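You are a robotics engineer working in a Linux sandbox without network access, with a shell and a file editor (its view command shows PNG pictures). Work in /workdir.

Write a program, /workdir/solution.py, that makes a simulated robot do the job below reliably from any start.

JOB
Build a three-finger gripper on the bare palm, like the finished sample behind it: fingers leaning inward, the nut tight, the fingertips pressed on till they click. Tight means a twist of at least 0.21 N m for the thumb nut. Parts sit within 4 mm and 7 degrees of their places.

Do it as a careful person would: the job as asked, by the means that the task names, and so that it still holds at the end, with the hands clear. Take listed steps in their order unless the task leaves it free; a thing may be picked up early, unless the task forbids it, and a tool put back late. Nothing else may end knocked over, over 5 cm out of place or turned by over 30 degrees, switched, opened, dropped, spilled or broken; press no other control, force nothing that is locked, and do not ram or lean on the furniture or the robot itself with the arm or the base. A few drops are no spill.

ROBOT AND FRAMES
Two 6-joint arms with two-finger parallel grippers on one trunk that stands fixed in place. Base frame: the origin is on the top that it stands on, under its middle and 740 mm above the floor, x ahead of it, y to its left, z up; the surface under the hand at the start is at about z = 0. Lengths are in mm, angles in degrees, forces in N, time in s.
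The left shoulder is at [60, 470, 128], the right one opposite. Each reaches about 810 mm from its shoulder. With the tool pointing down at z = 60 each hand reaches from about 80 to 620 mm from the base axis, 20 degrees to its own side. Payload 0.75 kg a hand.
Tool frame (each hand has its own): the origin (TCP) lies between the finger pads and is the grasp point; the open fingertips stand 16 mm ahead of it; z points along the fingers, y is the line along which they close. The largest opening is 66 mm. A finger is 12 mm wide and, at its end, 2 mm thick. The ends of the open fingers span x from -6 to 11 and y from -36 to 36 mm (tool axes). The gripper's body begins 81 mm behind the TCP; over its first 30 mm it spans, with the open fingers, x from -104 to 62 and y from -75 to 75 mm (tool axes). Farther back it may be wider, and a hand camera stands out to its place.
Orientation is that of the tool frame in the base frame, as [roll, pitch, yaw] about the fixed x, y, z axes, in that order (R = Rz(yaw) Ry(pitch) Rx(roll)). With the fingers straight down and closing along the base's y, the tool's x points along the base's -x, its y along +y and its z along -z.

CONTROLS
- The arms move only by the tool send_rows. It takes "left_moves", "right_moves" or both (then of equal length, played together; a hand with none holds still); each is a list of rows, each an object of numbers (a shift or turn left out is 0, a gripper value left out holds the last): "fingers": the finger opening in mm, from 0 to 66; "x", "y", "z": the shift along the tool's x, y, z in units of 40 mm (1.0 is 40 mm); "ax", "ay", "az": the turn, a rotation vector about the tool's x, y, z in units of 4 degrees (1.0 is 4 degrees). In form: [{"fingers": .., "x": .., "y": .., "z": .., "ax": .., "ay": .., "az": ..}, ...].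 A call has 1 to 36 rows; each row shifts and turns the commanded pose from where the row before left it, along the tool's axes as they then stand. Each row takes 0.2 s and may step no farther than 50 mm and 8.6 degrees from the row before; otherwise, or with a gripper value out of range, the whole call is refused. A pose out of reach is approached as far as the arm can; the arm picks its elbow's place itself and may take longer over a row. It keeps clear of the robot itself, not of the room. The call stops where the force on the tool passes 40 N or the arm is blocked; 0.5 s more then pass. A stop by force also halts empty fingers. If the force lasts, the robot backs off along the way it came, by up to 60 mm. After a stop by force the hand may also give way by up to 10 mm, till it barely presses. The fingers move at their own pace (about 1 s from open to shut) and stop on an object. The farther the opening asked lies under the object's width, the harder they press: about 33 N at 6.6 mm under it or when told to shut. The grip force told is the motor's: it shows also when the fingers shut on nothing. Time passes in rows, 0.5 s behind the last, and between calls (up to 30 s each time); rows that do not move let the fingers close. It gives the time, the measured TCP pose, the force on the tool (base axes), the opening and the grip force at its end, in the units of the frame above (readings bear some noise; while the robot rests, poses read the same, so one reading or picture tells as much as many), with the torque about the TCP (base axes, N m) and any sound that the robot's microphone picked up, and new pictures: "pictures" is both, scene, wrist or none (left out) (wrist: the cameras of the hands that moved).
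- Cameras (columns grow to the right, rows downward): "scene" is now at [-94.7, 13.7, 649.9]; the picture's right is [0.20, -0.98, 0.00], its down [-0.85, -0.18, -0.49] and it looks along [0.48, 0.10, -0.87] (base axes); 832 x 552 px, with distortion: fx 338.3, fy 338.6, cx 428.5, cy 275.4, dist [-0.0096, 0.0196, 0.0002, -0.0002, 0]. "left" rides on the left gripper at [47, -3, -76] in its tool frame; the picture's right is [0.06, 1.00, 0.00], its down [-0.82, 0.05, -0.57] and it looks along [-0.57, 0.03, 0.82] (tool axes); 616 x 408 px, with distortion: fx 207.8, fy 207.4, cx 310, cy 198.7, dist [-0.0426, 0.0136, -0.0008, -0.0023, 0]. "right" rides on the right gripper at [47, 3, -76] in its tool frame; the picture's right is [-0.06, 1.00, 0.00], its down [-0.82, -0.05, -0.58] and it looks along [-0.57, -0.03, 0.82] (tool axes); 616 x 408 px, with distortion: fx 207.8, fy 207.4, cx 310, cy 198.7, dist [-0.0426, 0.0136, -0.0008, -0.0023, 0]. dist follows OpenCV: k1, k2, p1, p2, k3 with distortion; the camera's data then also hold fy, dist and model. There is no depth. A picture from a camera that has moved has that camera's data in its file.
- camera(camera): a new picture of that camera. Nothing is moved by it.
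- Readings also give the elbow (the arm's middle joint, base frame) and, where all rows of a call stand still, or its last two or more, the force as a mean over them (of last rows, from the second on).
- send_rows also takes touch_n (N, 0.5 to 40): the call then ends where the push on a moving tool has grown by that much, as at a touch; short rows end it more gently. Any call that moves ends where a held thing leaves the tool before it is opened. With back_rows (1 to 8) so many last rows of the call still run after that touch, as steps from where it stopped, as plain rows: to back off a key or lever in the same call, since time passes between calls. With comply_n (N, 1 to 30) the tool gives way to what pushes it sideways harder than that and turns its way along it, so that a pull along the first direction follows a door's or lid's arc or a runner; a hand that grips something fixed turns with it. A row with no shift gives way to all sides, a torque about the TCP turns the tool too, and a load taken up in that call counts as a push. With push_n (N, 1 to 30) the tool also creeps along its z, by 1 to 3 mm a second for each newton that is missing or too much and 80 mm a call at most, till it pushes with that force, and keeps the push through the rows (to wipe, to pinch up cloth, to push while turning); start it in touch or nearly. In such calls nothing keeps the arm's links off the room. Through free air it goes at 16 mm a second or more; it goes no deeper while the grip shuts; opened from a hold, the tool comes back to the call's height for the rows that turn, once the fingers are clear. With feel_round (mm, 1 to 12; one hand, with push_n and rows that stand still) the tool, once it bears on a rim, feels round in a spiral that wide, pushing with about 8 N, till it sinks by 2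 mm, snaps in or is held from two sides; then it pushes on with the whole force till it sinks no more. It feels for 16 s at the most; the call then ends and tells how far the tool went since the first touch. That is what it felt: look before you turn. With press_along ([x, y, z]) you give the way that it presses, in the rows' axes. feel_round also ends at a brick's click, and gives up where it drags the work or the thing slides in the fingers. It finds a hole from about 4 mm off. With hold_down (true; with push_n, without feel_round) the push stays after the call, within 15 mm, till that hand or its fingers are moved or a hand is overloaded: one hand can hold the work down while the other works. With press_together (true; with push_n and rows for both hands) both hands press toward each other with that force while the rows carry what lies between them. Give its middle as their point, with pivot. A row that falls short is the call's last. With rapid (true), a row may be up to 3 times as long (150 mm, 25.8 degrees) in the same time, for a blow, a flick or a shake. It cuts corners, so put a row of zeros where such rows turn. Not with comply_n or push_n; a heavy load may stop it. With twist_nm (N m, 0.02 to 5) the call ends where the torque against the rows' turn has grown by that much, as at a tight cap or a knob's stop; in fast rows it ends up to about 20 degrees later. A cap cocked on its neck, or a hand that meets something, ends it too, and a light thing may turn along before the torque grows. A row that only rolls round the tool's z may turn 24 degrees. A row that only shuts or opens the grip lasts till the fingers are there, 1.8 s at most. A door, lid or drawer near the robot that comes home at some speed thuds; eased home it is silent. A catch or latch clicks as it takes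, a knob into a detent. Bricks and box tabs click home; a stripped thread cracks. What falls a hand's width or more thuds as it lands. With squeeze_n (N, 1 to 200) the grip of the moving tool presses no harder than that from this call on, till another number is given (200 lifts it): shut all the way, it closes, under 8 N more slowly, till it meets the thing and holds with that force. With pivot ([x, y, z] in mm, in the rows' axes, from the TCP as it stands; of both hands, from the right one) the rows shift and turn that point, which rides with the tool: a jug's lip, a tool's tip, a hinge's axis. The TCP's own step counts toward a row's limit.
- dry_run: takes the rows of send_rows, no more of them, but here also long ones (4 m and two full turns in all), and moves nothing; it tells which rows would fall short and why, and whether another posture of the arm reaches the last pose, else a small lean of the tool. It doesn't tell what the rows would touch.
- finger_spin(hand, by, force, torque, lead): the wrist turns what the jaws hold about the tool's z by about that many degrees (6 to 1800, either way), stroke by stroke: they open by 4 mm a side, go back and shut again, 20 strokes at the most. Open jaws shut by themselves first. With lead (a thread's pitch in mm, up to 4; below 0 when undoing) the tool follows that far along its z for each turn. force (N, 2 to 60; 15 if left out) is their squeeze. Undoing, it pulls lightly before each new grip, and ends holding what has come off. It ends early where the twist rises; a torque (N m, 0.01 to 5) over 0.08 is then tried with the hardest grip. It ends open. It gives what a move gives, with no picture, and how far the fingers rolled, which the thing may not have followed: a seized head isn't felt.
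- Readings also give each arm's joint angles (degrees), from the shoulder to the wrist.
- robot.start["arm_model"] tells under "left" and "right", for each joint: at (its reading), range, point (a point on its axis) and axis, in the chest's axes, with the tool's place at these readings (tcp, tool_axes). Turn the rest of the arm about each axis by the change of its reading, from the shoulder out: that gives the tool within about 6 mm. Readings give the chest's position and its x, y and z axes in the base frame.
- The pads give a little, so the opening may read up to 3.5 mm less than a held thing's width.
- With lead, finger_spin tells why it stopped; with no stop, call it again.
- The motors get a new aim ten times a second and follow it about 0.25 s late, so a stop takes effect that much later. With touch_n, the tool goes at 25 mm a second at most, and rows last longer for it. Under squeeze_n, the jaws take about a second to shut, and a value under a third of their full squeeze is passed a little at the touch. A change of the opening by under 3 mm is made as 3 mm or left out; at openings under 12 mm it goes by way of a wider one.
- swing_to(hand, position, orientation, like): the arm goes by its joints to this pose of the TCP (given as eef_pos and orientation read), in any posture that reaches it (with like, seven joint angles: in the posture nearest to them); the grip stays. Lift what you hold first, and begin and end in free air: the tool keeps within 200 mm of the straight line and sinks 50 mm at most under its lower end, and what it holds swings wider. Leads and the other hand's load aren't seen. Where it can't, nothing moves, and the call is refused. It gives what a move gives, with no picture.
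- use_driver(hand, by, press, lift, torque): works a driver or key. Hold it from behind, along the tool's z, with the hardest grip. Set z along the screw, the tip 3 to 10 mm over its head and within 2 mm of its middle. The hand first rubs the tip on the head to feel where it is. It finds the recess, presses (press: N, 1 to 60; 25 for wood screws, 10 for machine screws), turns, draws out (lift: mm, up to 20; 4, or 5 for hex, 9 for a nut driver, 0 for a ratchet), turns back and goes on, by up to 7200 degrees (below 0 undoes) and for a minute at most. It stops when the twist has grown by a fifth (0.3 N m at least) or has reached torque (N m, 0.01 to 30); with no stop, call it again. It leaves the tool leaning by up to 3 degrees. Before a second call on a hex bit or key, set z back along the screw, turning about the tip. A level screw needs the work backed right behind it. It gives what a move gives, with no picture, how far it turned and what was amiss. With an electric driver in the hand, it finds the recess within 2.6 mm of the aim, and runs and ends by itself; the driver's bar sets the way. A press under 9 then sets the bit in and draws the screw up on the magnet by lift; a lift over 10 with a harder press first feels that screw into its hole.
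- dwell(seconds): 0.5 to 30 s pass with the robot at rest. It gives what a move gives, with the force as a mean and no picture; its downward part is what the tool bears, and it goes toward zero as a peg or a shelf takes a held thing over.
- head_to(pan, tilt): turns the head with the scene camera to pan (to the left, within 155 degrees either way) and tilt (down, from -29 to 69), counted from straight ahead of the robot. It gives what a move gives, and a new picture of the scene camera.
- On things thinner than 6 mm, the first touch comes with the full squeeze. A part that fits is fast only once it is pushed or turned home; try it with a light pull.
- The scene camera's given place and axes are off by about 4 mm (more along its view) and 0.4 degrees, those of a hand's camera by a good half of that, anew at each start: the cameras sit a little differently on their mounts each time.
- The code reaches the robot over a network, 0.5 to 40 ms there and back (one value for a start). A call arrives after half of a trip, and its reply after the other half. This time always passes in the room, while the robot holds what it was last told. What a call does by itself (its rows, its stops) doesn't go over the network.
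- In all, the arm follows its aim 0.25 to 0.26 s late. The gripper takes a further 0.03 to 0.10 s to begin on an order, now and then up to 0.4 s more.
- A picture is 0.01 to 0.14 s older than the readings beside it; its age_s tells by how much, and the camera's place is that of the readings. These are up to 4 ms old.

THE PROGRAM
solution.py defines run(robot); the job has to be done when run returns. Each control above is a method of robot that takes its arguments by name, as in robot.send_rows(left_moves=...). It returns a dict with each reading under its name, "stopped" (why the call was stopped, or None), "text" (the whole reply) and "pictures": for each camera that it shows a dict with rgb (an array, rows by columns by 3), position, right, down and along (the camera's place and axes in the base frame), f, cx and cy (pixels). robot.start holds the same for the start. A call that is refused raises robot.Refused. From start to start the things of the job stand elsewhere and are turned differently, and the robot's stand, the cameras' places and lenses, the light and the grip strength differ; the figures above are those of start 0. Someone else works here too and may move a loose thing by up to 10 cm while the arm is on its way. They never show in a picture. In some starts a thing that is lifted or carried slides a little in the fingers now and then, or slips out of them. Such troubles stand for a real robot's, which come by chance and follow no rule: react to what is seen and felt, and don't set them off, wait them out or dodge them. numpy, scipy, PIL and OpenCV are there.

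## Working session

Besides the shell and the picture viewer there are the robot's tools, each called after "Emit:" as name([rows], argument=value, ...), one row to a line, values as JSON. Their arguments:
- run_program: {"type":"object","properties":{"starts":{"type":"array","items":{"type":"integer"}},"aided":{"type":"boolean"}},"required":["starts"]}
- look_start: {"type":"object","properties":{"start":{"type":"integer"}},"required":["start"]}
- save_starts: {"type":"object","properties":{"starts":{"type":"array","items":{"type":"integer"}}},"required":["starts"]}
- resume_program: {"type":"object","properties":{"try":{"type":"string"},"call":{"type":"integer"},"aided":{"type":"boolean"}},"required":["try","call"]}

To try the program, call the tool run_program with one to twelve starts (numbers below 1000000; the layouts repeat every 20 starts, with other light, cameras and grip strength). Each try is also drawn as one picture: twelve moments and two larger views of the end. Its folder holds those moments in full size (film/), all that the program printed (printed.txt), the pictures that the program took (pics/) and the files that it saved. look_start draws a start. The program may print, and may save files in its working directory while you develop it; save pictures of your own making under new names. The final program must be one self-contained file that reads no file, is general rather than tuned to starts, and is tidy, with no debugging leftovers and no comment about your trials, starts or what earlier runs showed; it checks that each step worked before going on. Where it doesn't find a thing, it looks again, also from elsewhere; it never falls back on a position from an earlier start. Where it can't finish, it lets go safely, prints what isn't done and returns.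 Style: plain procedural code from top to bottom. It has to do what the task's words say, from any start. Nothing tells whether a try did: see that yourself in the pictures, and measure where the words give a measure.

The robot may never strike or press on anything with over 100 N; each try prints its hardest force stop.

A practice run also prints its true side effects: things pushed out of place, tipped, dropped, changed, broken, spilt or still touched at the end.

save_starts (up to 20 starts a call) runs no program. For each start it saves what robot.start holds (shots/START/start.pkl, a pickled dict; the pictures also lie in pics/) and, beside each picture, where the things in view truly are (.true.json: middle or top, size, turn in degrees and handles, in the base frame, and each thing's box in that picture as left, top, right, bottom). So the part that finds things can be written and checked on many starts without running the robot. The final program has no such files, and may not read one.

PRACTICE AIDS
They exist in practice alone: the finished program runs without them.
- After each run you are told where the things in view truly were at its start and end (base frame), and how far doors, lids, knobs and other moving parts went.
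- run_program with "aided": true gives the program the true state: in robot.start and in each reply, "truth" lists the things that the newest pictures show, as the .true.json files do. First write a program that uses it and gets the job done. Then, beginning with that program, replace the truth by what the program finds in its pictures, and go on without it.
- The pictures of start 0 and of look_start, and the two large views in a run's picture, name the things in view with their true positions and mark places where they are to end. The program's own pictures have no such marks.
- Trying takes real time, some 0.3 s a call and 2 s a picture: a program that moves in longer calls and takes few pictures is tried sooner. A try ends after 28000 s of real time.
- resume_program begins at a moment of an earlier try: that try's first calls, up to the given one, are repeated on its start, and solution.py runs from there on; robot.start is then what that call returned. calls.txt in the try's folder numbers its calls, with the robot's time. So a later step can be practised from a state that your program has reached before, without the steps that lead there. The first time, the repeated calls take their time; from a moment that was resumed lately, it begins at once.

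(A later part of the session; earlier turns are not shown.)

```bash
cd /workdir && cat src/a_base.py src/b_shapes.py src/c_arm.py
```

```text
"""Builds the three-finger gripper on the bare palm: knuckles, clamp plate, nut, fingers, tips.

Lengths are in mm, angles in degrees, forces in N. A pose is a 4 x 4 matrix, in the base frame
unless its name says otherwise. A part's frame has its origin at the middle of its foot, z up and,
once it is mounted, x pointing away from the palm's stud.
"""
import contextlib
import itertools
from types import SimpleNamespace as Record

import cv2
import numpy as np
from numpy.linalg import inv, norm
from scipy.optimize import least_squares, lsq_linear
from scipy.spatial import ConvexHull
from scipy.spatial.transform import Rotation


class Trouble(Exception):
    """A step did not work; the message says what was seen or felt."""


# ---------------------------------------------------------------- poses

UP = np.array([0.0, 0.0, 1.0])


def shift(x=0.0, y=0.0, z=0.0):
    pose = np.eye(4)
    pose[:3, 3] = x, y, z
    return pose


def turn(axis, degrees):
    i, j = {"x": (1, 2), "y": (2, 0), "z": (0, 1)}[axis]
    pose = np.eye(4)
    pose[i, i] = pose[j, j] = np.cos(np.radians(degrees))
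    pose[j, i] = np.sin(np.radians(degrees))
    pose[i, j] = -pose[j, i]
    return pose


def from_step(step):
    """The pose given by a shift and a rotation vector."""
    pose = shift(*step[:3])
    pose[:3, :3] = cv2.Rodrigues(np.radians(np.asarray(step[3:], float)))[0]
    return pose


def to_step(pose):
    return np.r_[pose[:3, 3], Rotation.from_matrix(pose[:3, :3]).as_rotvec(degrees=True)]


def place(pose, points):
    return np.asarray(points, float) @ pose[:3, :3].T + pose[:3, 3]


def angle_between(a, b):
    return np.degrees(np.arccos(np.clip(np.dot(a, b) / (norm(a) * norm(b)), -1, 1)))


def heading(vector):
    return np.degrees(np.arctan2(vector[1], vector[0]))


def levelled(pose):
    """The nearest pose that stands upright on the table."""
    return shift(*pose[:2, 3]) @ turn("z", heading(pose[:2, 0]))


# ---------------------------------------------------------------- shapes

def block(x0, x1, half_y, z0, z1):
    corners = ((x0, -half_y), (x1, -half_y), (x1, half_y), (x0, half_y))
    return np.array([[x, y, z] for z in (z0, z1) for x, y in corners], float)


def ring(radius, z, count=24, x=0.0):
    """Edge samples round a level circle. A sample is a point and the piece of edge that it stands for."""
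    a = np.linspace(0, 2 * np.pi, count, endpoint=False)
    spokes = radius * np.c_[np.cos(a), np.sin(a), 0 * a]
    return np.c_[spokes + [x, 0, z], np.cross([0, 0, a[1]], spokes)]


def lathe(*profile, x=0.0):
    """Corners of a convex round body with the profile (radius, z), ..."""
    return np.vstack([ring(radius, z, 20, x)[:, :3] for radius, z in profile])


def line(a, b, spacing=2.5):
    """Edge samples along a straight edge."""
    a, b = np.array(a, float), np.array(b, float)
    count = max(1, int(norm(b - a) / spacing))
    along = (np.arange(count)[:, None] + 1) / (count + 1)
    return np.c_[a + along * (b - a), np.tile((b - a) / count, (count, 1))]


def outline(corners, spacing=2.5):
    return np.vstack([line(a, b, spacing) for a, b in zip(corners, np.roll(corners, -1, axis=0))])


def prism_edges(corners, spacing=2.5):
    low, high = np.split(corners, 2)
    return np.vstack([outline(low, spacing), outline(high, spacing)] + [line(a, b, spacing) for a, b in zip(low, high)])


def place_edges(pose, edges):
    return np.c_[place(pose, edges[:, :3]), edges[:, 3:] @ pose[:3, :3].T]


def planes_of(corners):
    return np.unique(np.round(ConvexHull(corners).equations, 5), axis=0)


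def make_shape(solids, edges=(), rounds=(), marks=(), spacing=5.0, colour=None, sides=(), period=360):
    """A body made of convex solids.

    Rounds are upright cylinders (radius, z0, z1, x) whose flanks show as edges. Marks are a face's normal and
    the edges in that face. Sides are the directions that can point down when the body has fallen over.
    Turned by the period about its z, it looks the same.
    """
    planes = [planes_of(solid) for solid in solids]
    skin = list(solids)
    for solid, faces in zip(solids, planes):
        axes = [np.linspace(a, b, int((b - a) / spacing) + 2) for a, b in zip(solid.min(0), solid.max(0))]
        grid = np.stack(np.meshgrid(*axes), -1).reshape(-1, 3)
        depth = (grid @ faces[:, :3].T + faces[:, 3]).max(1)
        skin.append(grid[(depth < 0.01) & (depth > -0.8 * spacing)])
    corners = np.vstack(solids)
    middle = (corners.min(0) + corners.max(0)) / 2
    rests = []
    for down in ((0, 0, -1), *sides):
        rest = turn("y", angle_between(down, -UP)) @ turn("z", -heading(down))
        rests.append(shift(*-place(rest, middle)[:2], -place(rest, corners)[:, 2].min()) @ rest)
    return Record(solids=solids, planes=planes, edges=np.vstack([np.zeros((0, 6)), *edges]), rounds=rounds, marks=marks,
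                  skin=np.vstack(skin), corners=corners, middle=middle, colour=colour, rests=rests, period=period,
                  radius=norm(corners - middle, axis=1).max())


PALM_TOP = 58.0
STUD_TOP = 96.0
PEG_X = -12.0
BLADE = shift(-5.4, 0, 54) @ turn("y", -10.4)
# Turned end for end or round its length, a part may look nearly the same.
LOOK_ALIKES = {"finger": [BLADE @ turn("y", end) @ turn("z", side) @ inv(BLADE) for end in (0, 180) for side in (0, 90, 180, 270)],
               "tip": [np.eye(4), shift(z=27) @ turn("x", 180)],
               "nut": [np.eye(4), shift(z=20) @ turn("x", 180)]}


def palm_shape():
    half = [(19.2, 8.05), (35.3, 8.05), (35.3, 13.1), (61.7, 13.1)]
    pocket = [[x, -y, PALM_TOP] for x, y in half] + [[x, y, PALM_TOP] for x, y in half[::-1]]
    edges = [ring(69, PALM_TOP, 110), ring(69, PALM_TOP - 11.5, 40)]
    edges += [outline(place(turn("z", a), pocket), 3.2) for a in (0, 120, 240)]
    solids = [lathe((69, 38), (69, PALM_TOP)), lathe((52, 0), (52, 38)), lathe((4, PALM_TOP), (4, STUD_TOP))]
    return make_shape(solids, edges, [(4, PALM_TOP, STUD_TOP - 2, 0)], spacing=7, colour="grey", period=120)


def knuckle_shape():
    body, toe = block(-11.85, 11.85, 11.8, 0.2, 37.8), block(-27.9, -11, 6.8, 0.2, 11.3)
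    toe_edges = prism_edges(toe)
    edges = [prism_edges(body), toe_edges[toe_edges[:, 0] < -13], outline(block(-7.8, 7.8, 5.9, 0, 37.8)[4:], 2)]
    sides = [(0, 1, 0), (0, -1, 0), (1, 0, 0), (-26.5, 0, 16.1), (0, 0, 1)]
    return make_shape([body, toe], edges, colour="blue", sides=sides)


def finger_shape():
    def ends(z, inset=0.0):
        rise = max(0.0, z - 24.8) / 65.4
        return -12.2 - 6.7 * rise + inset, 12.2 - 17.3 * rise - inset

    def face(y, heights, inset=0.0):
        return [[ends(z, inset)[0], y, z] for z in heights] + [[ends(z, inset)[1], y, z] for z in heights[::-1]]

    half = 9.0
    tenon, foot = block(-6.7, 6.7, 4.5, 0, 19), block(*ends(18), half, 18, 24.8)
    blade = np.array(face(-half, (24.8, 89.2)) + face(half, (24.8, 89.2)))
    tenon_edges = prism_edges(tenon)
    edges = [tenon_edges[tenon_edges[:, 2] < 17], ring(3.3, 98, 12, PEG_X), ring(4.3, 96.7, 12, PEG_X)]
    edges += [outline(np.array(face(y, (18, 24.8, 89.2))), 3) for y in (-half, half)]
    edges += [line([x, -half, z], [x, half, z]) for z in (18, 89.2) for x in ends(z)]
    windows = [((0, y, 0), np.vstack([outline(np.array(face(y, (z, z + 7.45), 2.8)), 4) for z in 25.4 + 10.55 * np.arange(5)]))
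               for y in (-half, half)]
    sides = [(0, 1, 0), (0, -1, 0), (65.4, 0, 17.3), (-72.2, 0, -6.7)]
    peg = lathe((4.3, 89), (4.3, 96.7), (3.3, 98), x=PEG_X)
    return make_shape([tenon, foot, blade, peg], edges, [(4.3, 89.2, 96.7, PEG_X)], windows, colour="orange", sides=sides)


SHAPES = {
    "palm": palm_shape(),
    "knuckle": knuckle_shape(),
    "finger": finger_shape(),
    "plate": make_shape([lathe((29, 0), (29, 5.4)), lathe((11.9, 5), (11.9, 22))],
                        [ring(29, 5.4, 60), ring(11.9, 22, 28), ring(11.9, 5.4, 28), ring(4.6, 22, 16), ring(29, 0, 30)],
                        [(11.9, 5.4, 22, 0)], colour="white", sides=[(0, 0, 1), (16.6, 0, 17.1)], period=0),
    "nut": make_shape([lathe((14.8, 5), (14.8, 15)), lathe((7.5, 0), (7.5, 6))],
                      [ring(14.8, 15, 40), ring(14.8, 5, 40), ring(4.9, 15, 16), ring(7.5, 0, 20)],
                      [(14.8, 5, 15, 0), (7.5, 0, 5, 0)], [(-UP, ring(7.5, 5, 20)), (-UP, ring(4.1, 0, 16))],
                      colour="brass", sides=[(0, 0, 1), (1, 0, 0)], period=0),
    "tip": make_shape([lathe((11, 0), (11, 23), (8, 27))], [ring(11, 0, 40), ring(10, 25, 30)], [(11, 0, 23, 0)],
                      [(-UP, ring(4.6, 0, 16))], colour="black", sides=[(1, 0, 0), (0, 0, 1)], period=0),
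    "holder": make_shape([block(-85, 85, 28, 0, 24)], [prism_edges(block(-85, 85, 28, 0, 24), 6)], spacing=8,
                         colour="laden", period=180),
    "stand": make_shape([block(-88, 88, 88, 0, 40)], [prism_edges(block(-88, 88, 88, 0, 40), 8)], spacing=12,
                        colour="wood", period=0),
    "sample": make_shape([lathe((54, 40), (54, 78)), lathe((71, 78), (71, 100), (52, 228))], spacing=10),
    "base": make_shape([lathe((118, 0), (118, 20)), lathe((72, 0), (72, 160)), block(-290, 0, 62, 0, 70)], spacing=20),
    "mast": make_shape([lathe((55, 0), (55, 48)), block(-42, 42, 38, 48, 108),
                        place(shift(z=90) @ turn("y", -24), block(-24, 24, 22, 0, 520))], spacing=12),
}

# One jaw, with y counted outward from its gripping face; its mirror image; and the rest of the hand.
JAW = np.array([[x, y, z] for z, xs, ys in ((16.5, (-1.6, 8.2), (0, 2.2)), (-14, (-12.5, 14.5), (1.5, 15)),
                                            (-44, (-25, 28), (4, 27)), (-81, (-24, 26), (6, 27)))
                for x in xs for y in ys], float)
JAW_EDGES = np.vstack([line((8.2, 0, 16), (-1.6, 0, 16), 1.5), line((-2.5, 0.25, 13.5), (-19, 4.8, -32), 2),
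                       line((8.5, 2.8, 14.5), (13.7, 13.8, -11.3), 2)])
JAWS = {side: make_shape([JAW * [1, side, 1]], [JAW_EDGES * [1, side, 1, 1, side, 1]], spacing=8) for side in (1, -1)}
HAND = make_shape([block(-30, 30, 78, -125, -81), block(-106, 0, 26, -135, -81), block(20, 64, 12, -95, -64),
                   block(-35, 35, 35, -225, -110)], spacing=15)


# ---------------------------------------------------------------- arms

# Width of the band in which a joint's friction holds it against its motor, shoulder to wrist.
STICKY = np.array([0.3, 2.0, 0.7, 0.1, 0.3, 0.4])
# A joint that trails its command by more than this is held back, and the rest of the lag is given up.
MOST_LAG = 5.0
DOWN = turn("y", 180)


def make_arm(robot, side):
    start = robot.start
    model = start["arm_model"][side]
    points = np.array(model["point"], float)
    shoulder, elbow, wrist = points[1], points[3], points[5]
    arm = Record(robot=robot, side=side, bias=np.zeros(6), slack=np.zeros(6), clicked=False,
                 held=None, grip=None, grasp=None, mishaps=0, failed=[],
                 shoulder=np.array(start["chest position"]) + shoulder @ np.array(start["chest axes"]),
                 lengths=(norm(elbow - shoulder), norm(wrist - elbow), norm(model["tcp"] - wrist)))
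    take_readings(arm, start)
    arm.aim = arm.read
    real = [0, 1, 3, 4, 5, 6]
    zero = (arm.q - np.array(model["at"])[real]) * [0, 1, 1, 0, 1, 0]
    arm.low, arm.high = np.array(model["range"], float)[real].T + zero
    arm.low[[2, 4]] = 12, 12
    arm.mount = arm.nominal_mount = inv(arm.read) @ camera_pose(start["pictures"][side])
    return arm


def links(arm, q):
    """Elbow, wrist and tool pose at the joint angles q."""
    elbow = shift(*arm.shoulder) @ turn("z", q[0]) @ turn("y", q[1]) @ shift(z=arm.lengths[0])
    wrist = elbow @ turn("y", q[2]) @ shift(z=arm.lengths[1])
    tool = wrist @ turn("z", q[3]) @ turn("y", q[4]) @ turn("z", q[5]) @ shift(z=arm.lengths[2])
    return elbow[:3, 3], wrist[:3, 3], tool


def joints(arm, tool):
    """Joint angles, elbow up, for a tool pose; the elbow is straight where that is too far off."""
    upper, fore, hand = arm.lengths
    reach = tool[:3, 3] - hand * tool[:3, 2] - arm.shoulder
    bend = np.arccos(np.clip((reach @ reach - upper ** 2 - fore ** 2) / (2 * upper * fore), -1, 1))
    lean = np.arctan2(norm(reach[:2]), reach[2]) - np.arctan2(fore * np.sin(bend), upper + fore * np.cos(bend))
    rest = (turn("z", heading(reach)) @ turn("y", np.degrees(lean + bend))).T @ tool
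    pitch = np.arccos(np.clip(rest[2, 2], -1, 1))
    return np.r_[heading(reach), np.degrees([lean, bend]), heading(rest[:2, 2]), np.degrees(pitch),
                 heading((-rest[2, 0], rest[2, 1]))]


def room_in_joints(arm, tool):
    """How far the nearest joint is from its end at that tool pose."""
    q = joints(arm, tool)
    return min((q - arm.low).min(), (arm.high - q).min())


def tool_pose(arm):
    """Where the tool truly is: the readings, corrected by the joints' calibration."""
    return links(arm, arm.q + arm.bias)[2]


def take_readings(arm, reply):
    arm.read = shift(*reply[arm.side + "_eef_pos"])
    arm.read[:3, :3] = Rotation.from_euler("xyz", reply[arm.side + "_orientation"], degrees=True).as_matrix()
    arm.q = joints(arm, arm.read)
    arm.opening = reply[arm.side + "_opening"]
    arm.force = np.array(reply[arm.side + "_contact_force"])
    arm.twist = -np.array(reply[arm.side + "_moment"]) @ arm.read[:3, 2]
    arm.clicked = arm.clicked or any(sound in str(reply.get("heard")) for sound in ("snap", "click"))


def play(arm, rows, **options):
    reply = arm.robot.send_rows(**{arm.side + "_moves": rows}, **options)
    take_readings(arm, reply)
    if reply["stopped"]:
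        arm.aim, arm.slack = arm.read, np.zeros(6)
        raise Trouble(f"the {arm.side} arm {reply['stopped']}")
    return reply


def row_to(arm, aim):
    """The row that takes the command to this pose."""
    step, arm.aim = to_step(inv(arm.aim) @ aim) / [40, 40, 40, 4, 4, 4], aim
    return {name: value for name, value in zip(("x", "y", "z", "ax", "ay", "az"), step.tolist()) if abs(value) > 1e-9}


def send(arm, aims):
    """Commands the tool through these poses, one a row."""
    for first in range(0, len(aims), 36):
        before, aimed = arm.q, joints(arm, arm.aim)
        play(arm, [row_to(arm, aim) for aim in aims[first:first + 36]])
        arm.slack = np.clip(arm.slack + joints(arm, arm.aim) - aimed - (arm.q - before), -STICKY / 2, STICKY / 2)


def move_joints(arm, goals, pace=30.0):
    """Moves through these true joint angles, taking up the friction where a joint turns back."""
    aimed, slack, aims = joints(arm, arm.aim), arm.slack, []
    q = aimed + arm.bias - np.clip(aimed - arm.q, -MOST_LAG, MOST_LAG)
    for goal in goals:
        change = goal - q
        wanted = slack + (np.sign(change) * STICKY / 2 - slack) * np.clip(abs(change) / (0.05 + 0.06 * STICKY), 0, 1) ** 2
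        aimed = aimed + wanted - slack
        path = [links(arm, aimed + change * t)[2] for t in np.linspace(0, 1, 9)]
        steps = abs(np.array([to_step(inv(a) @ b) for a, b in zip(path, path[1:])]))
        count = int(8 * max(norm(steps[:, :3], axis=1).max() / pace, norm(steps[:, 3:], axis=1).max() / 5.5)) + 1
        aims += [links(arm, aimed + change * (i + 1) / count)[2] for i in range(count)]
        aimed, q, slack = aimed + change, goal, wanted
    send(arm, aims)


def move_straight(arm, goal, pace=15.0):
    now = tool_pose(arm)
    step = to_step(inv(now) @ goal)
    count = int(norm(step[:3]) / 25) + 1
    move_joints(arm, [joints(arm, now @ from_step(step * (i + 1) / count)) for i in range(count)], pace)


def joint_rates(arm, point):
    """How a point of the tool (given in its frame) shifts and the tool turns, per degree of each joint."""
    now, rates = tool_pose(arm), []
    for step in 0.01 * np.eye(6):
        then = links(arm, arm.q + arm.bias + step)[2]
        rates.append(np.r_[place(then, point) - place(now, point), to_step(then @ inv(now))[3:]] * 100)
    return np.array(rates).T


def miss_of(arm, goal, point):
    now = tool_pose(arm)
    return np.r_[place(goal, point) - place(now, point), to_step(goal @ inv(now))[3:]]


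def nudge(arm, goal, point):
    """A small move toward the goal, as exact as can be for the point's level place.

    A joint that turns back stops at an uncertain angle, so it does that only where the others can't make up for it.
    """
    weights = np.array([4, 4, 1.2, 2, 2, 2.5])
    rates, miss = joint_rates(arm, point) * weights[:, None], miss_of(arm, goal, point) * weights
    best = None
    for back in itertools.product((False, True), repeat=3):
        free = np.r_[back, True, True, True]
        low, high = np.where(free | (arm.slack < 0), -np.inf, 0), np.where(free | (arm.slack >= 0), np.inf, 0)
        solution = lsq_linear(rates, miss, (low, high), "bvls")
        cost = 2 * solution.cost + np.dot(back, (3, 14, 10))
        if best is None or cost < best.cost:
            best = Record(cost=cost, change=solution.x)
    move_joints(arm, [arm.q + arm.bias + best.change], 8)


def settle(arm, goal, point=(0, 0, 0), across=1.0, along=2.0, tries=5):
    """Brings the tool to the goal, its point to within the given level and upright distances."""
    if norm(miss_of(arm, goal, point)) > 14:
        move_straight(arm, goal)
    for _ in range(tries):
        miss = miss_of(arm, goal, point)
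        if norm(miss[:2]) < across and abs(miss[2]) < along and norm(miss[3:]) < 1.5 + across / 2:
            break
        nudge(arm, goal, point)


def set_jaws(arm, opening):
    play(arm, [{"fingers": float(min(opening, 66))}])


def shift_command(arm, change):
    """Changes what the joints are told while their friction, or the work, keeps them where they are."""
    send(arm, [links(arm, joints(arm, arm.aim) + change)[2]])
    arm.slack = np.zeros(6)


def roll(arm, degrees):
    """Turns the wrist's last joint alone, and rests for a steady reading."""
    count = int(abs(degrees) / 23) + 1
    send(arm, [arm.aim @ turn("z", degrees * min(1, (number + 1) / count)) for number in range(count + 2)])


def camera_pose(picture):
    pose = shift(*picture["position"])
    pose[:3, :3] = Rotation.from_matrix(np.c_[picture["right"], picture["down"], picture["along"]]).as_matrix()
    return pose
```

```bash
cd /workdir && cat src/d_vision.py src/e_search.py
```

```text
# ---------------------------------------------------------------- pictures

MAT_COLOUR = np.array([72, 100, 77], np.float32)


def ramp(values, zero, one):
    return np.clip((values - zero) / (one - zero), 0, 1)


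def make_view(picture, pose, hand=()):
    """A picture, its camera's pose, the bodies of the hand in front of it, and maps of its colours and edges."""
    rgb = picture["rgb"].astype(np.float32)
    smooth = cv2.GaussianBlur(rgb, (0, 0), 0.8)
    few = smooth[::4, ::4].reshape(-1, 3)
    few = few[(few[:, 1] > 1.17 * few[:, 0]) & (few[:, 1] > 1.08 * few[:, 2]) & (few[:, 1] > 35)]
    mat = np.median(few, axis=0) if len(few) > 200 else MAT_COLOUR
    r, g, b = cv2.split(smooth * (MAT_COLOUR / mat))
    blue, warm = ramp((b - g) / (g + 15), 0.12, 0.3), ramp((r - b) / (r + 15), 0.25, 0.45)
    red = ramp((r - g) / (r + 5), 0.26, 0.4)
    green = ramp((2 * g - r - b) / (2 * g + 10), 0.09, 0.18) * (1 - blue) * (1 - warm)
    grey = 1 - np.minimum(1, green + blue + warm)
    colours = dict(green=green, blue=blue, orange=warm * red, brass=warm * (1 - red), grey=grey,
                   black=grey * ramp(g, 90, 70), white=grey * ramp(g, 75, 100), laden=grey * ramp(g, 130, 100) + warm * red,
                   wood=ramp((r - b) / (r + 15), 0.15, 0.25) * (1 - red))
    gx, gy = cv2.Sobel(smooth, -1, 1, 0, scale=1 / 8), cv2.Sobel(smooth, -1, 0, 1, scale=1 / 8)
    xx, yy, xy = (gx * gx).sum(2), (gy * gy).sum(2), (gx * gy).sum(2)
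    grain = float(np.sqrt(np.median((xx + yy)[::4, ::4])))
    floor = xx + yy + (2 + 1.5 * grain) ** 2
    ways = cv2.GaussianBlur(np.dstack([(xx - yy) / floor, 2 * xy / floor]), (0, 0), 0.8)
    return Record(rgb=rgb, pose=pose, back=inv(pose), hand=list(hand), colours=colours, ways=ways, grain=grain, earlier=[],
                  size=np.array(rgb.shape[1::-1]), focal=np.array([picture["f"], picture["fy"]]),
                  centre=np.array([picture["cx"], picture["cy"]]), dist=np.array(picture["dist"], float))


def project(view, points):
    local = place(view.back, points)
    x, y = (local[..., :2] / np.maximum(local[..., 2:], 5)).T
    k1, k2, p1, p2, _ = view.dist
    r = np.minimum(x * x + y * y, 3)
    gain = 1 + r * (k1 + r * k2) + np.clip(2 * (p1 * y + p2 * x), -0.02, 0.02)
    bent = [x * gain + p2 * r, y * gain + p1 * r]
    return np.array(bent).T * view.focal + view.centre


def at_height(view, pixel, z):
    """The point at height z that shows in that pixel."""
    lens = np.array([[view.focal[0], 0, view.centre[0]], [0, view.focal[1], view.centre[1]], [0, 0, 1]])
    ray = view.pose[:3, :3] @ np.append(cv2.undistortPoints(np.array([[pixel]], float), lens, view.dist), 1)
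    return view.pose[:3, 3] + ray * (z - view.pose[2, 3]) / min(ray[2], -0.01)


def silhouette(view, bodies, grow=0):
    """A mask of where these bodies, each a shape and its pose, would show."""
    mask = np.zeros(view.size[::-1], np.uint8)
    for shape, pose in bodies:
        for solid in shape.solids:
            corners = place(pose, solid)
            depth = place(view.back, corners)[:, 2] - 8
            if depth.max() > 0:
                if depth.min() < 0:
                    front, behind = corners[depth > 0], corners[depth <= 0]
                    share = depth[depth > 0, None] / (depth[depth > 0, None] - depth[depth <= 0])
                    cuts = front[:, None] + share[..., None] * (behind - front[:, None])
                    corners = np.vstack([front, *cuts])
                hull = cv2.convexHull(np.round(project(view, corners) * 16).astype(np.int32))
                cv2.fillConvexPoly(mask, hull, 255, cv2.LINE_AA, 4)
    mask = (mask > 215).astype(np.uint8)
    return cv2.dilate(mask, np.ones((2 * grow + 1,) * 2, np.uint8)) if grow else mask


def hidden(points, eye, shape, pose, swell):
    """Which points the shape, swollen by that much, hides from the eye."""
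    points, eye = place(inv(pose), points), place(inv(pose), eye)
    covered = np.zeros(len(points), bool)
    rays, to_middle = points - eye, shape.middle - eye
    near = norm(np.cross(rays, to_middle), axis=1) < (shape.radius + swell) * norm(rays, axis=1)
    for faces in shape.planes if near.any() else ():
        a, b = points[near] @ faces[:, :3].T + faces[:, 3] - swell, faces[:, :3] @ eye + faces[:, 3] - swell
        t = a / np.where(a == b, 1e-9, a - b)
        enters, leaves = np.where((a > 0) & (b <= 0), t, 0).max(1), np.where((a <= 0) & (b > 0), t, 1).min(1)
        covered[near] |= (enters < leaves) & ~((a > 0) & (b > 0)).any(1)
    return covered


def visible_edges(view, bodies, others):
    """The edge samples of these bodies that the camera can see."""
    eye, edges = view.pose[:3, 3], []
    for shape, pose in bodies:
        own_eye = place(inv(pose), eye)
        local = [shape.edges] + [mark[(own_eye - mark[:, :3]) @ normal > 0.24 * norm(own_eye - mark[:, :3], axis=1)]
                                 for normal, mark in shape.marks]
        for radius, z0, z1, x in shape.rounds:
            towards = own_eye[:2] - [x, 0]
            spread = np.degrees(np.arccos(min(1, radius / norm(towards))))
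            for side in (-spread, spread):
                local.append(place_edges(shift(x) @ turn("z", heading(towards) + side),
                                         line((radius, 0, z0), (radius, 0, z1), 1.5)))
        edges.append(place_edges(pose, np.vstack(local)))
    edges = np.vstack(edges)
    pixels = project(view, edges[:, :3])
    edges = edges[((pixels > 4) & (pixels < view.size - 5)).all(1) & (place(view.back, edges[:, :3])[:, 2] > 15)]
    for group, swell in ((bodies, -0.25), (others, 0.4), (view.hand, 0.7)):
        for shape, pose in group:
            edges = edges[~hidden(edges[:, :3], eye, shape, pose, swell)]
    return edges


def edge_pixels(view, edges):
    """Pixel, normal and weight of each edge sample."""
    pixels = project(view, edges[:, :3])
    along = (project(view, edges[:, :3] + 0.01 * edges[:, 3:]) - pixels) * 100
    length = norm(along, axis=1) + 1e-9
    return pixels, along[:, ::-1] * [-1, 1] / length[:, None], np.minimum(length / 3, 1)


def nearest_steps(view, pixels, normals, reach):
    """How far along each normal the likeliest step in colour lies, and how clear it is (0 to 1)."""
    offsets = np.arange(-reach - 1, reach + 1.01, 0.25)
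    profile = 0
    for aside in (-1, 0, 1):
        spots = (pixels + aside * normals[:, ::-1] * [1, -1])[:, None] + offsets[:, None] * normals[:, None]
        profile = profile + cv2.remap(view.rgb, spots.astype(np.float32), None, cv2.INTER_CUBIC, None, cv2.BORDER_REPLICATE)
    steps, offsets = norm(profile[:, 6:] - profile[:, :-6], axis=2) / 3, offsets[3:-3]
    peaks = np.pad((steps[:, 1:-1] > steps[:, :-2]) & (steps[:, 1:-1] >= steps[:, 2:]), ((0, 0), (1, 1)))
    merit = peaks * np.minimum(steps, 40) * np.exp(-(offsets / reach) ** 2)
    best = np.clip(merit.argmax(1), 1, len(offsets) - 2)
    before, top, after = (steps[np.arange(len(best)), best + i] for i in (-1, 0, 1))
    fine = np.clip(0.5 * (before - after) / (before - 2 * top + after - 1e-9), -1, 1)
    return offsets[best] + 0.25 * fine, ramp(top, 3 + 1.5 * view.grain, 8 + 3 * view.grain) * (merit.max(1) > 0)


def pixel_rates(view, points, frame):
    """How the points' pixels move with each of the six small steps in the frame."""
    pixels = project(view, points)
    slides = np.stack([(project(view, points + 0.01 * axis) - pixels) * 100 for axis in frame[:3, :3].T], -1)
    return np.dstack([slides, np.radians(np.cross(place(inv(frame), points)[:, None], slides))])


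def moved(bodies, change):
    return [(shape, change @ pose) for shape, pose in bodies]


def fit_edges(view, bodies, others, frame, doubt, start=np.zeros(6), reaches=(3, 2, 1.5, 1.5)):
    """Moves the bodies as one till their edges lie on the picture's.

    The doubt says how far they may be off, as six steps in the frame. Returns the change of pose, and the share
    and the amount of visible edge that agrees.
    """
    step, share, amount = np.array(start, float), 0.0, 0.0
    prior = np.diag(1 / np.square(doubt))
    for reach in reaches:
        change = frame @ from_step(step) @ inv(frame)
        edges = visible_edges(view, moved(bodies, change), others)
        if len(edges) < 8:
            return Record(change=change, share=0.0, amount=0.0)
        pixels, normals, weights = edge_pixels(view, edges)
        offsets, clear = nearest_steps(view, pixels, normals, reach)
        rates = np.einsum("ni,nij->nj", normals, pixel_rates(view, edges[:, :3], frame @ shift(*step[:3])))
        more = np.zeros(6)
        for width in (reach / 2, reach / 4, max(0.35, reach / 6)):
            trust = 2 * weights * clear / (1 + ((offsets - rates @ more) / width) ** 2)
            more = np.linalg.solve(rates.T @ (rates * trust[:, None]) + prior, rates.T @ (trust * offsets) - prior @ step)
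        step += more
        amount = weights @ (clear * (abs(offsets - rates @ more) < 0.7))
        share = amount / weights.sum()
    return Record(change=frame @ from_step(step) @ inv(frame), share=share, amount=amount)


def evidence(view, colour, others):
    """For each pixel: whether it has the colour (1 to -1, 0 where something else explains it), and its edge's way."""
    has = 2 * view.colours[colour] - 1
    alike = [(shape, pose) for shape, pose in others if shape.colour == colour or colour in ("grey", "black", "white")]
    has[silhouette(view, alike, 1) > 0] *= 0.0
    has[(silhouette(view, others) > 0) & (has < 0)] *= 0.5
    layers = np.dstack([has, view.ways])
    layers[silhouette(view, view.hand, 1) > 0] = 0
    return cv2.copyMakeBorder(layers, 64, 64, 64, 64, cv2.BORDER_CONSTANT)


def best_shift(view, layers, bodies, others, reach):
    """Slides the bodies' look over the picture. Returns the best shift and its scores for colour and edges."""
    mask = silhouette(view, bodies)
    x, y, width, height = cv2.boundingRect(cv2.dilate(mask, None))
    edges = visible_edges(view, bodies, others)
    if width < 4 or height < 4 or len(edges) < 8:
        return Record(shift=np.zeros(2), score=-1.0, area=0.0, length=0.0, colour=0.0, edge=0.0)
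    pixels, normals, weights = edge_pixels(view, edges)
    look = np.zeros((height, width, 3), np.float32)
    look[..., 0] = mask[y:y + height, x:x + width]
    area, length = look[..., 0].sum(), weights.sum()
    columns, rows = np.clip(np.round(pixels).astype(int) - [x, y], 0, [width - 1, height - 1]).T
    way = np.c_[normals[:, 0] ** 2 - normals[:, 1] ** 2, 2 * normals[:, 0] * normals[:, 1]]
    np.add.at(look[..., 1:], (rows, columns), way * weights[:, None] * area / length)
    patch = layers[y + 64 - reach:y + 64 + height + reach, x + 64 - reach:x + 64 + width + reach]
    _, _, _, (dx, dy) = cv2.minMaxLoc(cv2.matchTemplate(patch, look, cv2.TM_CCORR))
    sums = (patch[dy:dy + height, dx:dx + width] * look).sum((0, 1))
    return Record(shift=np.array([dx, dy]) - reach, area=area, length=length, colour=sums[0],
                  edge=sums[1:].sum() * length / area)


def span(view, pose, length):
    """How many pixels a length takes up at the place of that pose."""
    return length * view.focal[0] / max(40, place(view.back, pose[:3, 3])[2])


def best_fit(view, guesses, others, doubt, reach, axes=np.eye(4), keep=3):
    """Of several guesses, each a list of bodies, the one that best explains the picture once it is fitted.

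    The doubt counts along the given axes, about the first body's middle; reach is in pixels.
    An upright guess is favoured, the more so the smaller it shows, and so is one that the earlier views bear out.
    """
    shape = guesses[0][0][0]
    layers = evidence(view, shape.colour, others)
    matches = [best_shift(view, layers, bodies, others, reach) for bodies in guesses]
    area, length = max(m.area for m in matches) + 1, max(m.length for m in matches) + 1

    def merit(match, pose):
        upright = (pose[2, 2] > 0.9) * (0.25 if area < 800 else 0.12)
        return match.colour / area + (match.edge - 0.2 * match.length) / length + upright

    fits = []
    for match, bodies in sorted(zip(matches, guesses), key=lambda pair: -merit(pair[0], pair[1][0][1]))[:keep]:
        frame = axes.copy()
        frame[:3, 3] = place(bodies[0][1], shape.middle)
        seen = visible_edges(view, bodies, others)
        rates = pixel_rates(view, seen[:, :3].mean(0, keepdims=True) if len(seen) else frame[None, :3, 3], frame)[0]
        gain = rates.T * np.square(doubt)[:, None]
        fit = fit_edges(view, bodies, others, frame, doubt, gain @ np.linalg.solve(rates @ gain + np.eye(2), match.shift),
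                        (5, 3, 2, 1.5, 1.5) if area > 5000 else (3, 2, 1.5, 1.5))
        fit.pose = fit.change @ bodies[0][1]
        match = best_shift(view, layers, moved(bodies, fit.change), others, 0)
        fit.merit = merit(match, fit.pose) + (fit.amount - 0.4 * match.length) / length
        fit.support = sum(best_fit(earlier, [moved(bodies, fit.change)], others, (2, 2, 2, 1.5, 1.5, 1.5),
                                   2 + int(min(10, span(earlier, fit.pose, 4)))).share for earlier in view.earlier)
        fit.merit += fit.support
        fits.append(fit)
    fit = max(fits, key=lambda fit: fit.merit)
    inside = silhouette(view, [(shape, fit.pose)]) > 0
    around = (silhouette(view, [(shape, fit.pose)], 4) > 0) & (silhouette(view, [(shape, fit.pose)], 1) == 0)
    has = layers[64:-64, 64:-64, 0]
    fit.cover = np.maximum(has[inside], 0).sum() / (abs(has[inside]).sum() + 0.1 * inside.sum() + 1)
    fit.spill = np.maximum(has[around], 0).sum() / (around.sum() + 1)
    return fit


# ---------------------------------------------------------------- finding things

ORDER = ("knuckle", "plate", "nut", "finger", "tip")
WANTED = {"stand": 1, "palm": 1, "plate": 1, "knuckle": 3, "nut": 1, "holder": 1, "finger": 3, "tip": 3}
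# Half the thickness of each kind's blob, and the share of its outline that its colour fills from afar.
GIRTH = {"stand": 35, "palm": 62, "plate": 26, "knuckle": 13, "nut": 13, "holder": 24, "finger": 10, "tip": 9}
FILL = {"stand": 0.35, "palm": 0.8, "plate": 0.85, "knuckle": 0.72, "nut": 0.72, "holder": 0.75, "finger": 0.7, "tip": 0.5}
SLOTS = [shift(x, 0, 6) for x in (-55, 0, 55)]
# The things on which a fallen part can come to rest, and the heights of their tops.
TOPS = {"holder": 24.0, "palm": PALM_TOP}


def make_thing(kind, pose, on=None, views=()):
    """A thing in the cell: on the table or on the thing that carries it, and fast once screwed or pressed home.

    Its views are those that have shown it since it last moved.
    """
    return Record(kind=kind, shape=SHAPES[kind], pose=pose, on=on, views=list(views), fast=False, examined=False)


def bodies_of(things):
    return [(thing.shape, thing.pose) for thing in things]


def without(things, some):
    return [thing for thing in things if not any(thing is other for other in some)]


def middle_of(thing):
    return place(thing.pose, thing.shape.middle)


def on_table(thing):
    """Whether the thing rests on the table alone, and neither leans nor lies on something."""
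    rest = at_rest(thing.kind, thing.pose)
    return abs((middle_of(thing) - place(rest, thing.shape.middle))[2]) < 4 and angle_between(rest[:3, 2], thing.pose[:3, 2]) < 7


def has_fallen(thing):
    return not thing.on and not (thing.pose[2, 2] > 0.95 and on_table(thing))


def leanings(kind):
    """Ways in which a part may lean on something, with its lowest corner at the height 0."""
    ways, tilts = (0, 90, 180) if kind == "knuckle" else (0,), (25, 45, 60, 78) if kind == "finger" else (22, 45)
    poses = [turn("y", tilt) @ turn("z", way) for way in ways for tilt in tilts]
    return [shift(z=-lowest([(SHAPES[kind], pose)])) @ pose for pose in poses]


def poses_behind(view, pixel, shape, rests, level):
    """The poses, in one of these rests at that level, in which the shape's middle shows in the pixel."""
    poses = []
    for rest in rests:
        middle = place(rest, shape.middle)
        spot = at_height(view, pixel, level + middle[2])
        yaws = np.arange(0, shape.period or 1, 10 if shape.radius > 60 else 20) if abs(rest[2, 2]) > 0.99 else range(0, 360, 20)
        poses += [shift(*spot) @ turn("z", yaw) @ shift(*-middle) @ rest for yaw in yaws]
    return poses


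def seeds(view, kind, things, level=0.0):
    """Pixels in the middle of unexplained blobs on the mat that are about as thick as that kind, best first."""
    shape = SHAPES[kind]
    mat = cv2.morphologyEx((view.colours["green"] > 0.5).astype(np.uint8), cv2.MORPH_OPEN, np.ones((9, 9), np.uint8))
    if not mat.any():
        return []
    table = cv2.fillConvexPoly(np.zeros_like(mat), cv2.convexHull(cv2.findNonZero(mat)), 1)
    blobs = (view.colours[shape.colour] > 0.5) * table * (1 - silhouette(view, bodies_of(things) + view.hand, 1))
    blobs = cv2.morphologyEx(blobs, cv2.MORPH_CLOSE, np.ones((3, 3), np.uint8))
    depth = cv2.GaussianBlur(cv2.distanceTransform(blobs, cv2.DIST_L2, 5), (0, 0), 1)
    _, labels, stats, _ = cv2.connectedComponentsWithStats(blobs)
    ranked = []
    for row, column in np.argwhere((depth > 1.2) & (depth == cv2.dilate(depth, np.ones((7, 7), np.uint8)))):
        pixel = np.array([column, row], float)
        spot = at_height(view, pixel, level + shape.middle[2])
        thickness = depth[row, column] / span(view, shift(*spot), GIRTH[kind])
        if 0.3 < thickness < 1.8 and norm(spot[:2]) < 800:
            expected = silhouette(view, [(shape, shift(*spot[:2], level))]).sum() + 1
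            ranked.append((abs(np.log(thickness)) + abs(np.log(stats[labels[row, column], 4] / expected)), pixel))
    return [pixel for oddness, pixel in sorted(ranked, key=lambda pair: pair[0]) if oddness < 4]


def is_over(top, point, margin):
    return gap(bodies_of([top]), np.array([[*point[:2], TOPS[top.kind] - 1]])) < margin


def alike(kind, pose):
    """The poses in which the thing would look and lie the same."""
    return [pose @ turn("z", yaw) for yaw in range(0, 360, SHAPES[kind].period or 15)]


def at_rest(kind, pose):
    """The nearest pose in which the thing rests on the table."""
    shape = SHAPES[kind]
    pose, rest = max(itertools.product(alike(kind, pose), shape.rests), key=lambda pair: pair[0][2, :3] @ pair[1][2, :3])
    return shift(*place(pose, shape.middle)[:2]) @ turn("z", heading((pose @ inv(rest))[:2, 0])) @ rest


def fit_alike(view, kind, pose, others, askew):
    """The best fit of this pose and of those that look like it."""
    shape = SHAPES[kind]
    poses = [pose @ change for change in LOOK_ALIKES.get(kind, [np.eye(4)])]
    guesses = [[(shape, pose if askew else at_rest(kind, pose))] for pose in poses]
    doubt = (6, 6, 5, 5, 5, 6) if askew else (6, 6, 0.3, 0.4, 0.4, 6)
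    return best_fit(view, guesses, others, doubt, 2 + int(min(10, span(view, pose, 4))), keep=len(guesses))


def strangeness(view, body, things):
    """The share of the body's surroundings that is neither the mat nor a known thing."""
    around = silhouette(view, [body], 5) > silhouette(view, [body, *bodies_of(things), *view.hand], 1)
    return (1 - view.colours["green"][around]).sum() / (around.sum() + 20)


def fit_blob(view, pixel, kind, things, top=None, askew=False):
    """The pose of a thing of that kind, on the table or the top, that best explains the blob at the pixel.

    One that is askew must be borne by something.
    """
    shape, others = SHAPES[kind], bodies_of(without(things, [top]))
    rests = (shape.rests if top or not askew else []) + (leanings(kind) if askew else [])
    poses = poses_behind(view, pixel, shape, rests, TOPS[top.kind] if top else 0)
    reach = min(60, 4 + int(span(view, poses[0], max(shape.radius / 2, shape.radius - GIRTH[kind]))))
    doubt = (15, 15, 8, 8, 8, 12) if askew else (15, 15, 0.5, 0.3, 0.3, 12)
    fit = best_fit(view, [[(shape, pose)] for pose in poses], others, doubt, reach, keep=8 if askew else 5)
    if kind in LOOK_ALIKES:
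        fit = fit_alike(view, kind, fit.pose, others, askew)
    fit.belief = min(1, fit.cover / FILL[kind]) - fit.spill + fit.share - 0.15 * askew
    fit.belief -= max(0, strangeness(view, (shape, fit.pose), things) - 0.3) if kind in ORDER else 0
    borne = gap(bodies_of(things), place(fit.pose, shape.skin)) < 10 and lowest([(shape, fit.pose)]) > -10
    if gap(bodies_of(things), place(fit.pose, shape.middle)[None]) < 0 or askew and not borne:
        fit.belief = 0
    return fit


def times_refuted(refuted, pose, shape):
    return sum(norm(place(pose, shape.middle) - spot) < 15 for spot in refuted)


def search(view, kind, things, count, tops=(), refuted=()):
    """The fits of up to that many things of a kind, on the table or on the tops, besides the things already known.

    A fit is believed less for each time that a near look has found nothing at its spot.
    """
    found, tried = [], np.zeros(view.size[::-1], np.uint8)
    pixels = seeds(view, kind, things)[:4 * count + 6]
    for top in tops:
        on_top = seeds(view, kind, without(things, [top]), TOPS[top.kind])
        pixels += [pixel for pixel in on_top if is_over(top, at_height(view, pixel, TOPS[top.kind]), 5)][:3]
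    for pixel in pixels:
        if tried[int(pixel[1]), int(pixel[0])] or sum(fit.belief > 1.65 for fit in found) >= count:
            continue
        known = things + [make_thing(kind, fit.pose) for fit in found]
        behind = [top for top in tops if is_over(top, at_height(view, pixel, TOPS[top.kind] + 10), 35)]
        fits = [fit_blob(view, pixel, kind, known)] + [fit_blob(view, pixel, kind, known, top, True) for top in behind]
        if tops and gap(bodies_of(known), at_height(view, pixel, 20)[None]) < SHAPES[kind].radius:
            fits.append(fit_blob(view, pixel, kind, known, None, True))
        for fit in fits:
            fit.belief -= 0.1 * times_refuted(refuted, fit.pose, SHAPES[kind]) ** 2
        most = 1 + max(fit.amount for fit in fits)
        fit = max(fits, key=lambda fit: fit.belief + (fit.belief > 0) * (fit.support + 0.4 * fit.amount / most))
        if fit.cover > (0.35 if tops else 0.6) * FILL[kind] and fit.spill < 0.4 and fit.belief > 1.2:
            found.append(fit)
            tried |= silhouette(view, [(SHAPES[kind], fit.pose)], 1)
    return sorted(found, key=lambda fit: -fit.belief)[:count]


def fingers_in(view, holder, things):
    """The fingers that stand in the holder's slots. Each must show also where no other finger could."""
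    shape, others = SHAPES["finger"], bodies_of(things)
    rows = [[(shape, holder.pose @ slot @ turn("z", way)) for slot in SLOTS] for way in (0, 180)]
    fit = best_fit(view, rows, others, (2, 2, 1, 0.3, 0.3, 2), 3)
    row = moved(min(rows, key=lambda row: angle_between(row[0][1][:3, 0], fit.pose[:3, 0])), fit.change)
    found = []
    for number, body in enumerate(row):
        whole = silhouette(view, [body]) > silhouette(view, view.hand, 1)
        own = whole > silhouette(view, row[:number] + row[number + 1:], 1)
        parts = [part for part in (whole, own, own > silhouette(view, bodies_of([holder]))) if part.sum() > 20]
        if parts and min(view.colours["orange"][part].mean() for part in parts) > 0.4:
            found.append(make_thing("finger", body[1], holder))
    return found
```

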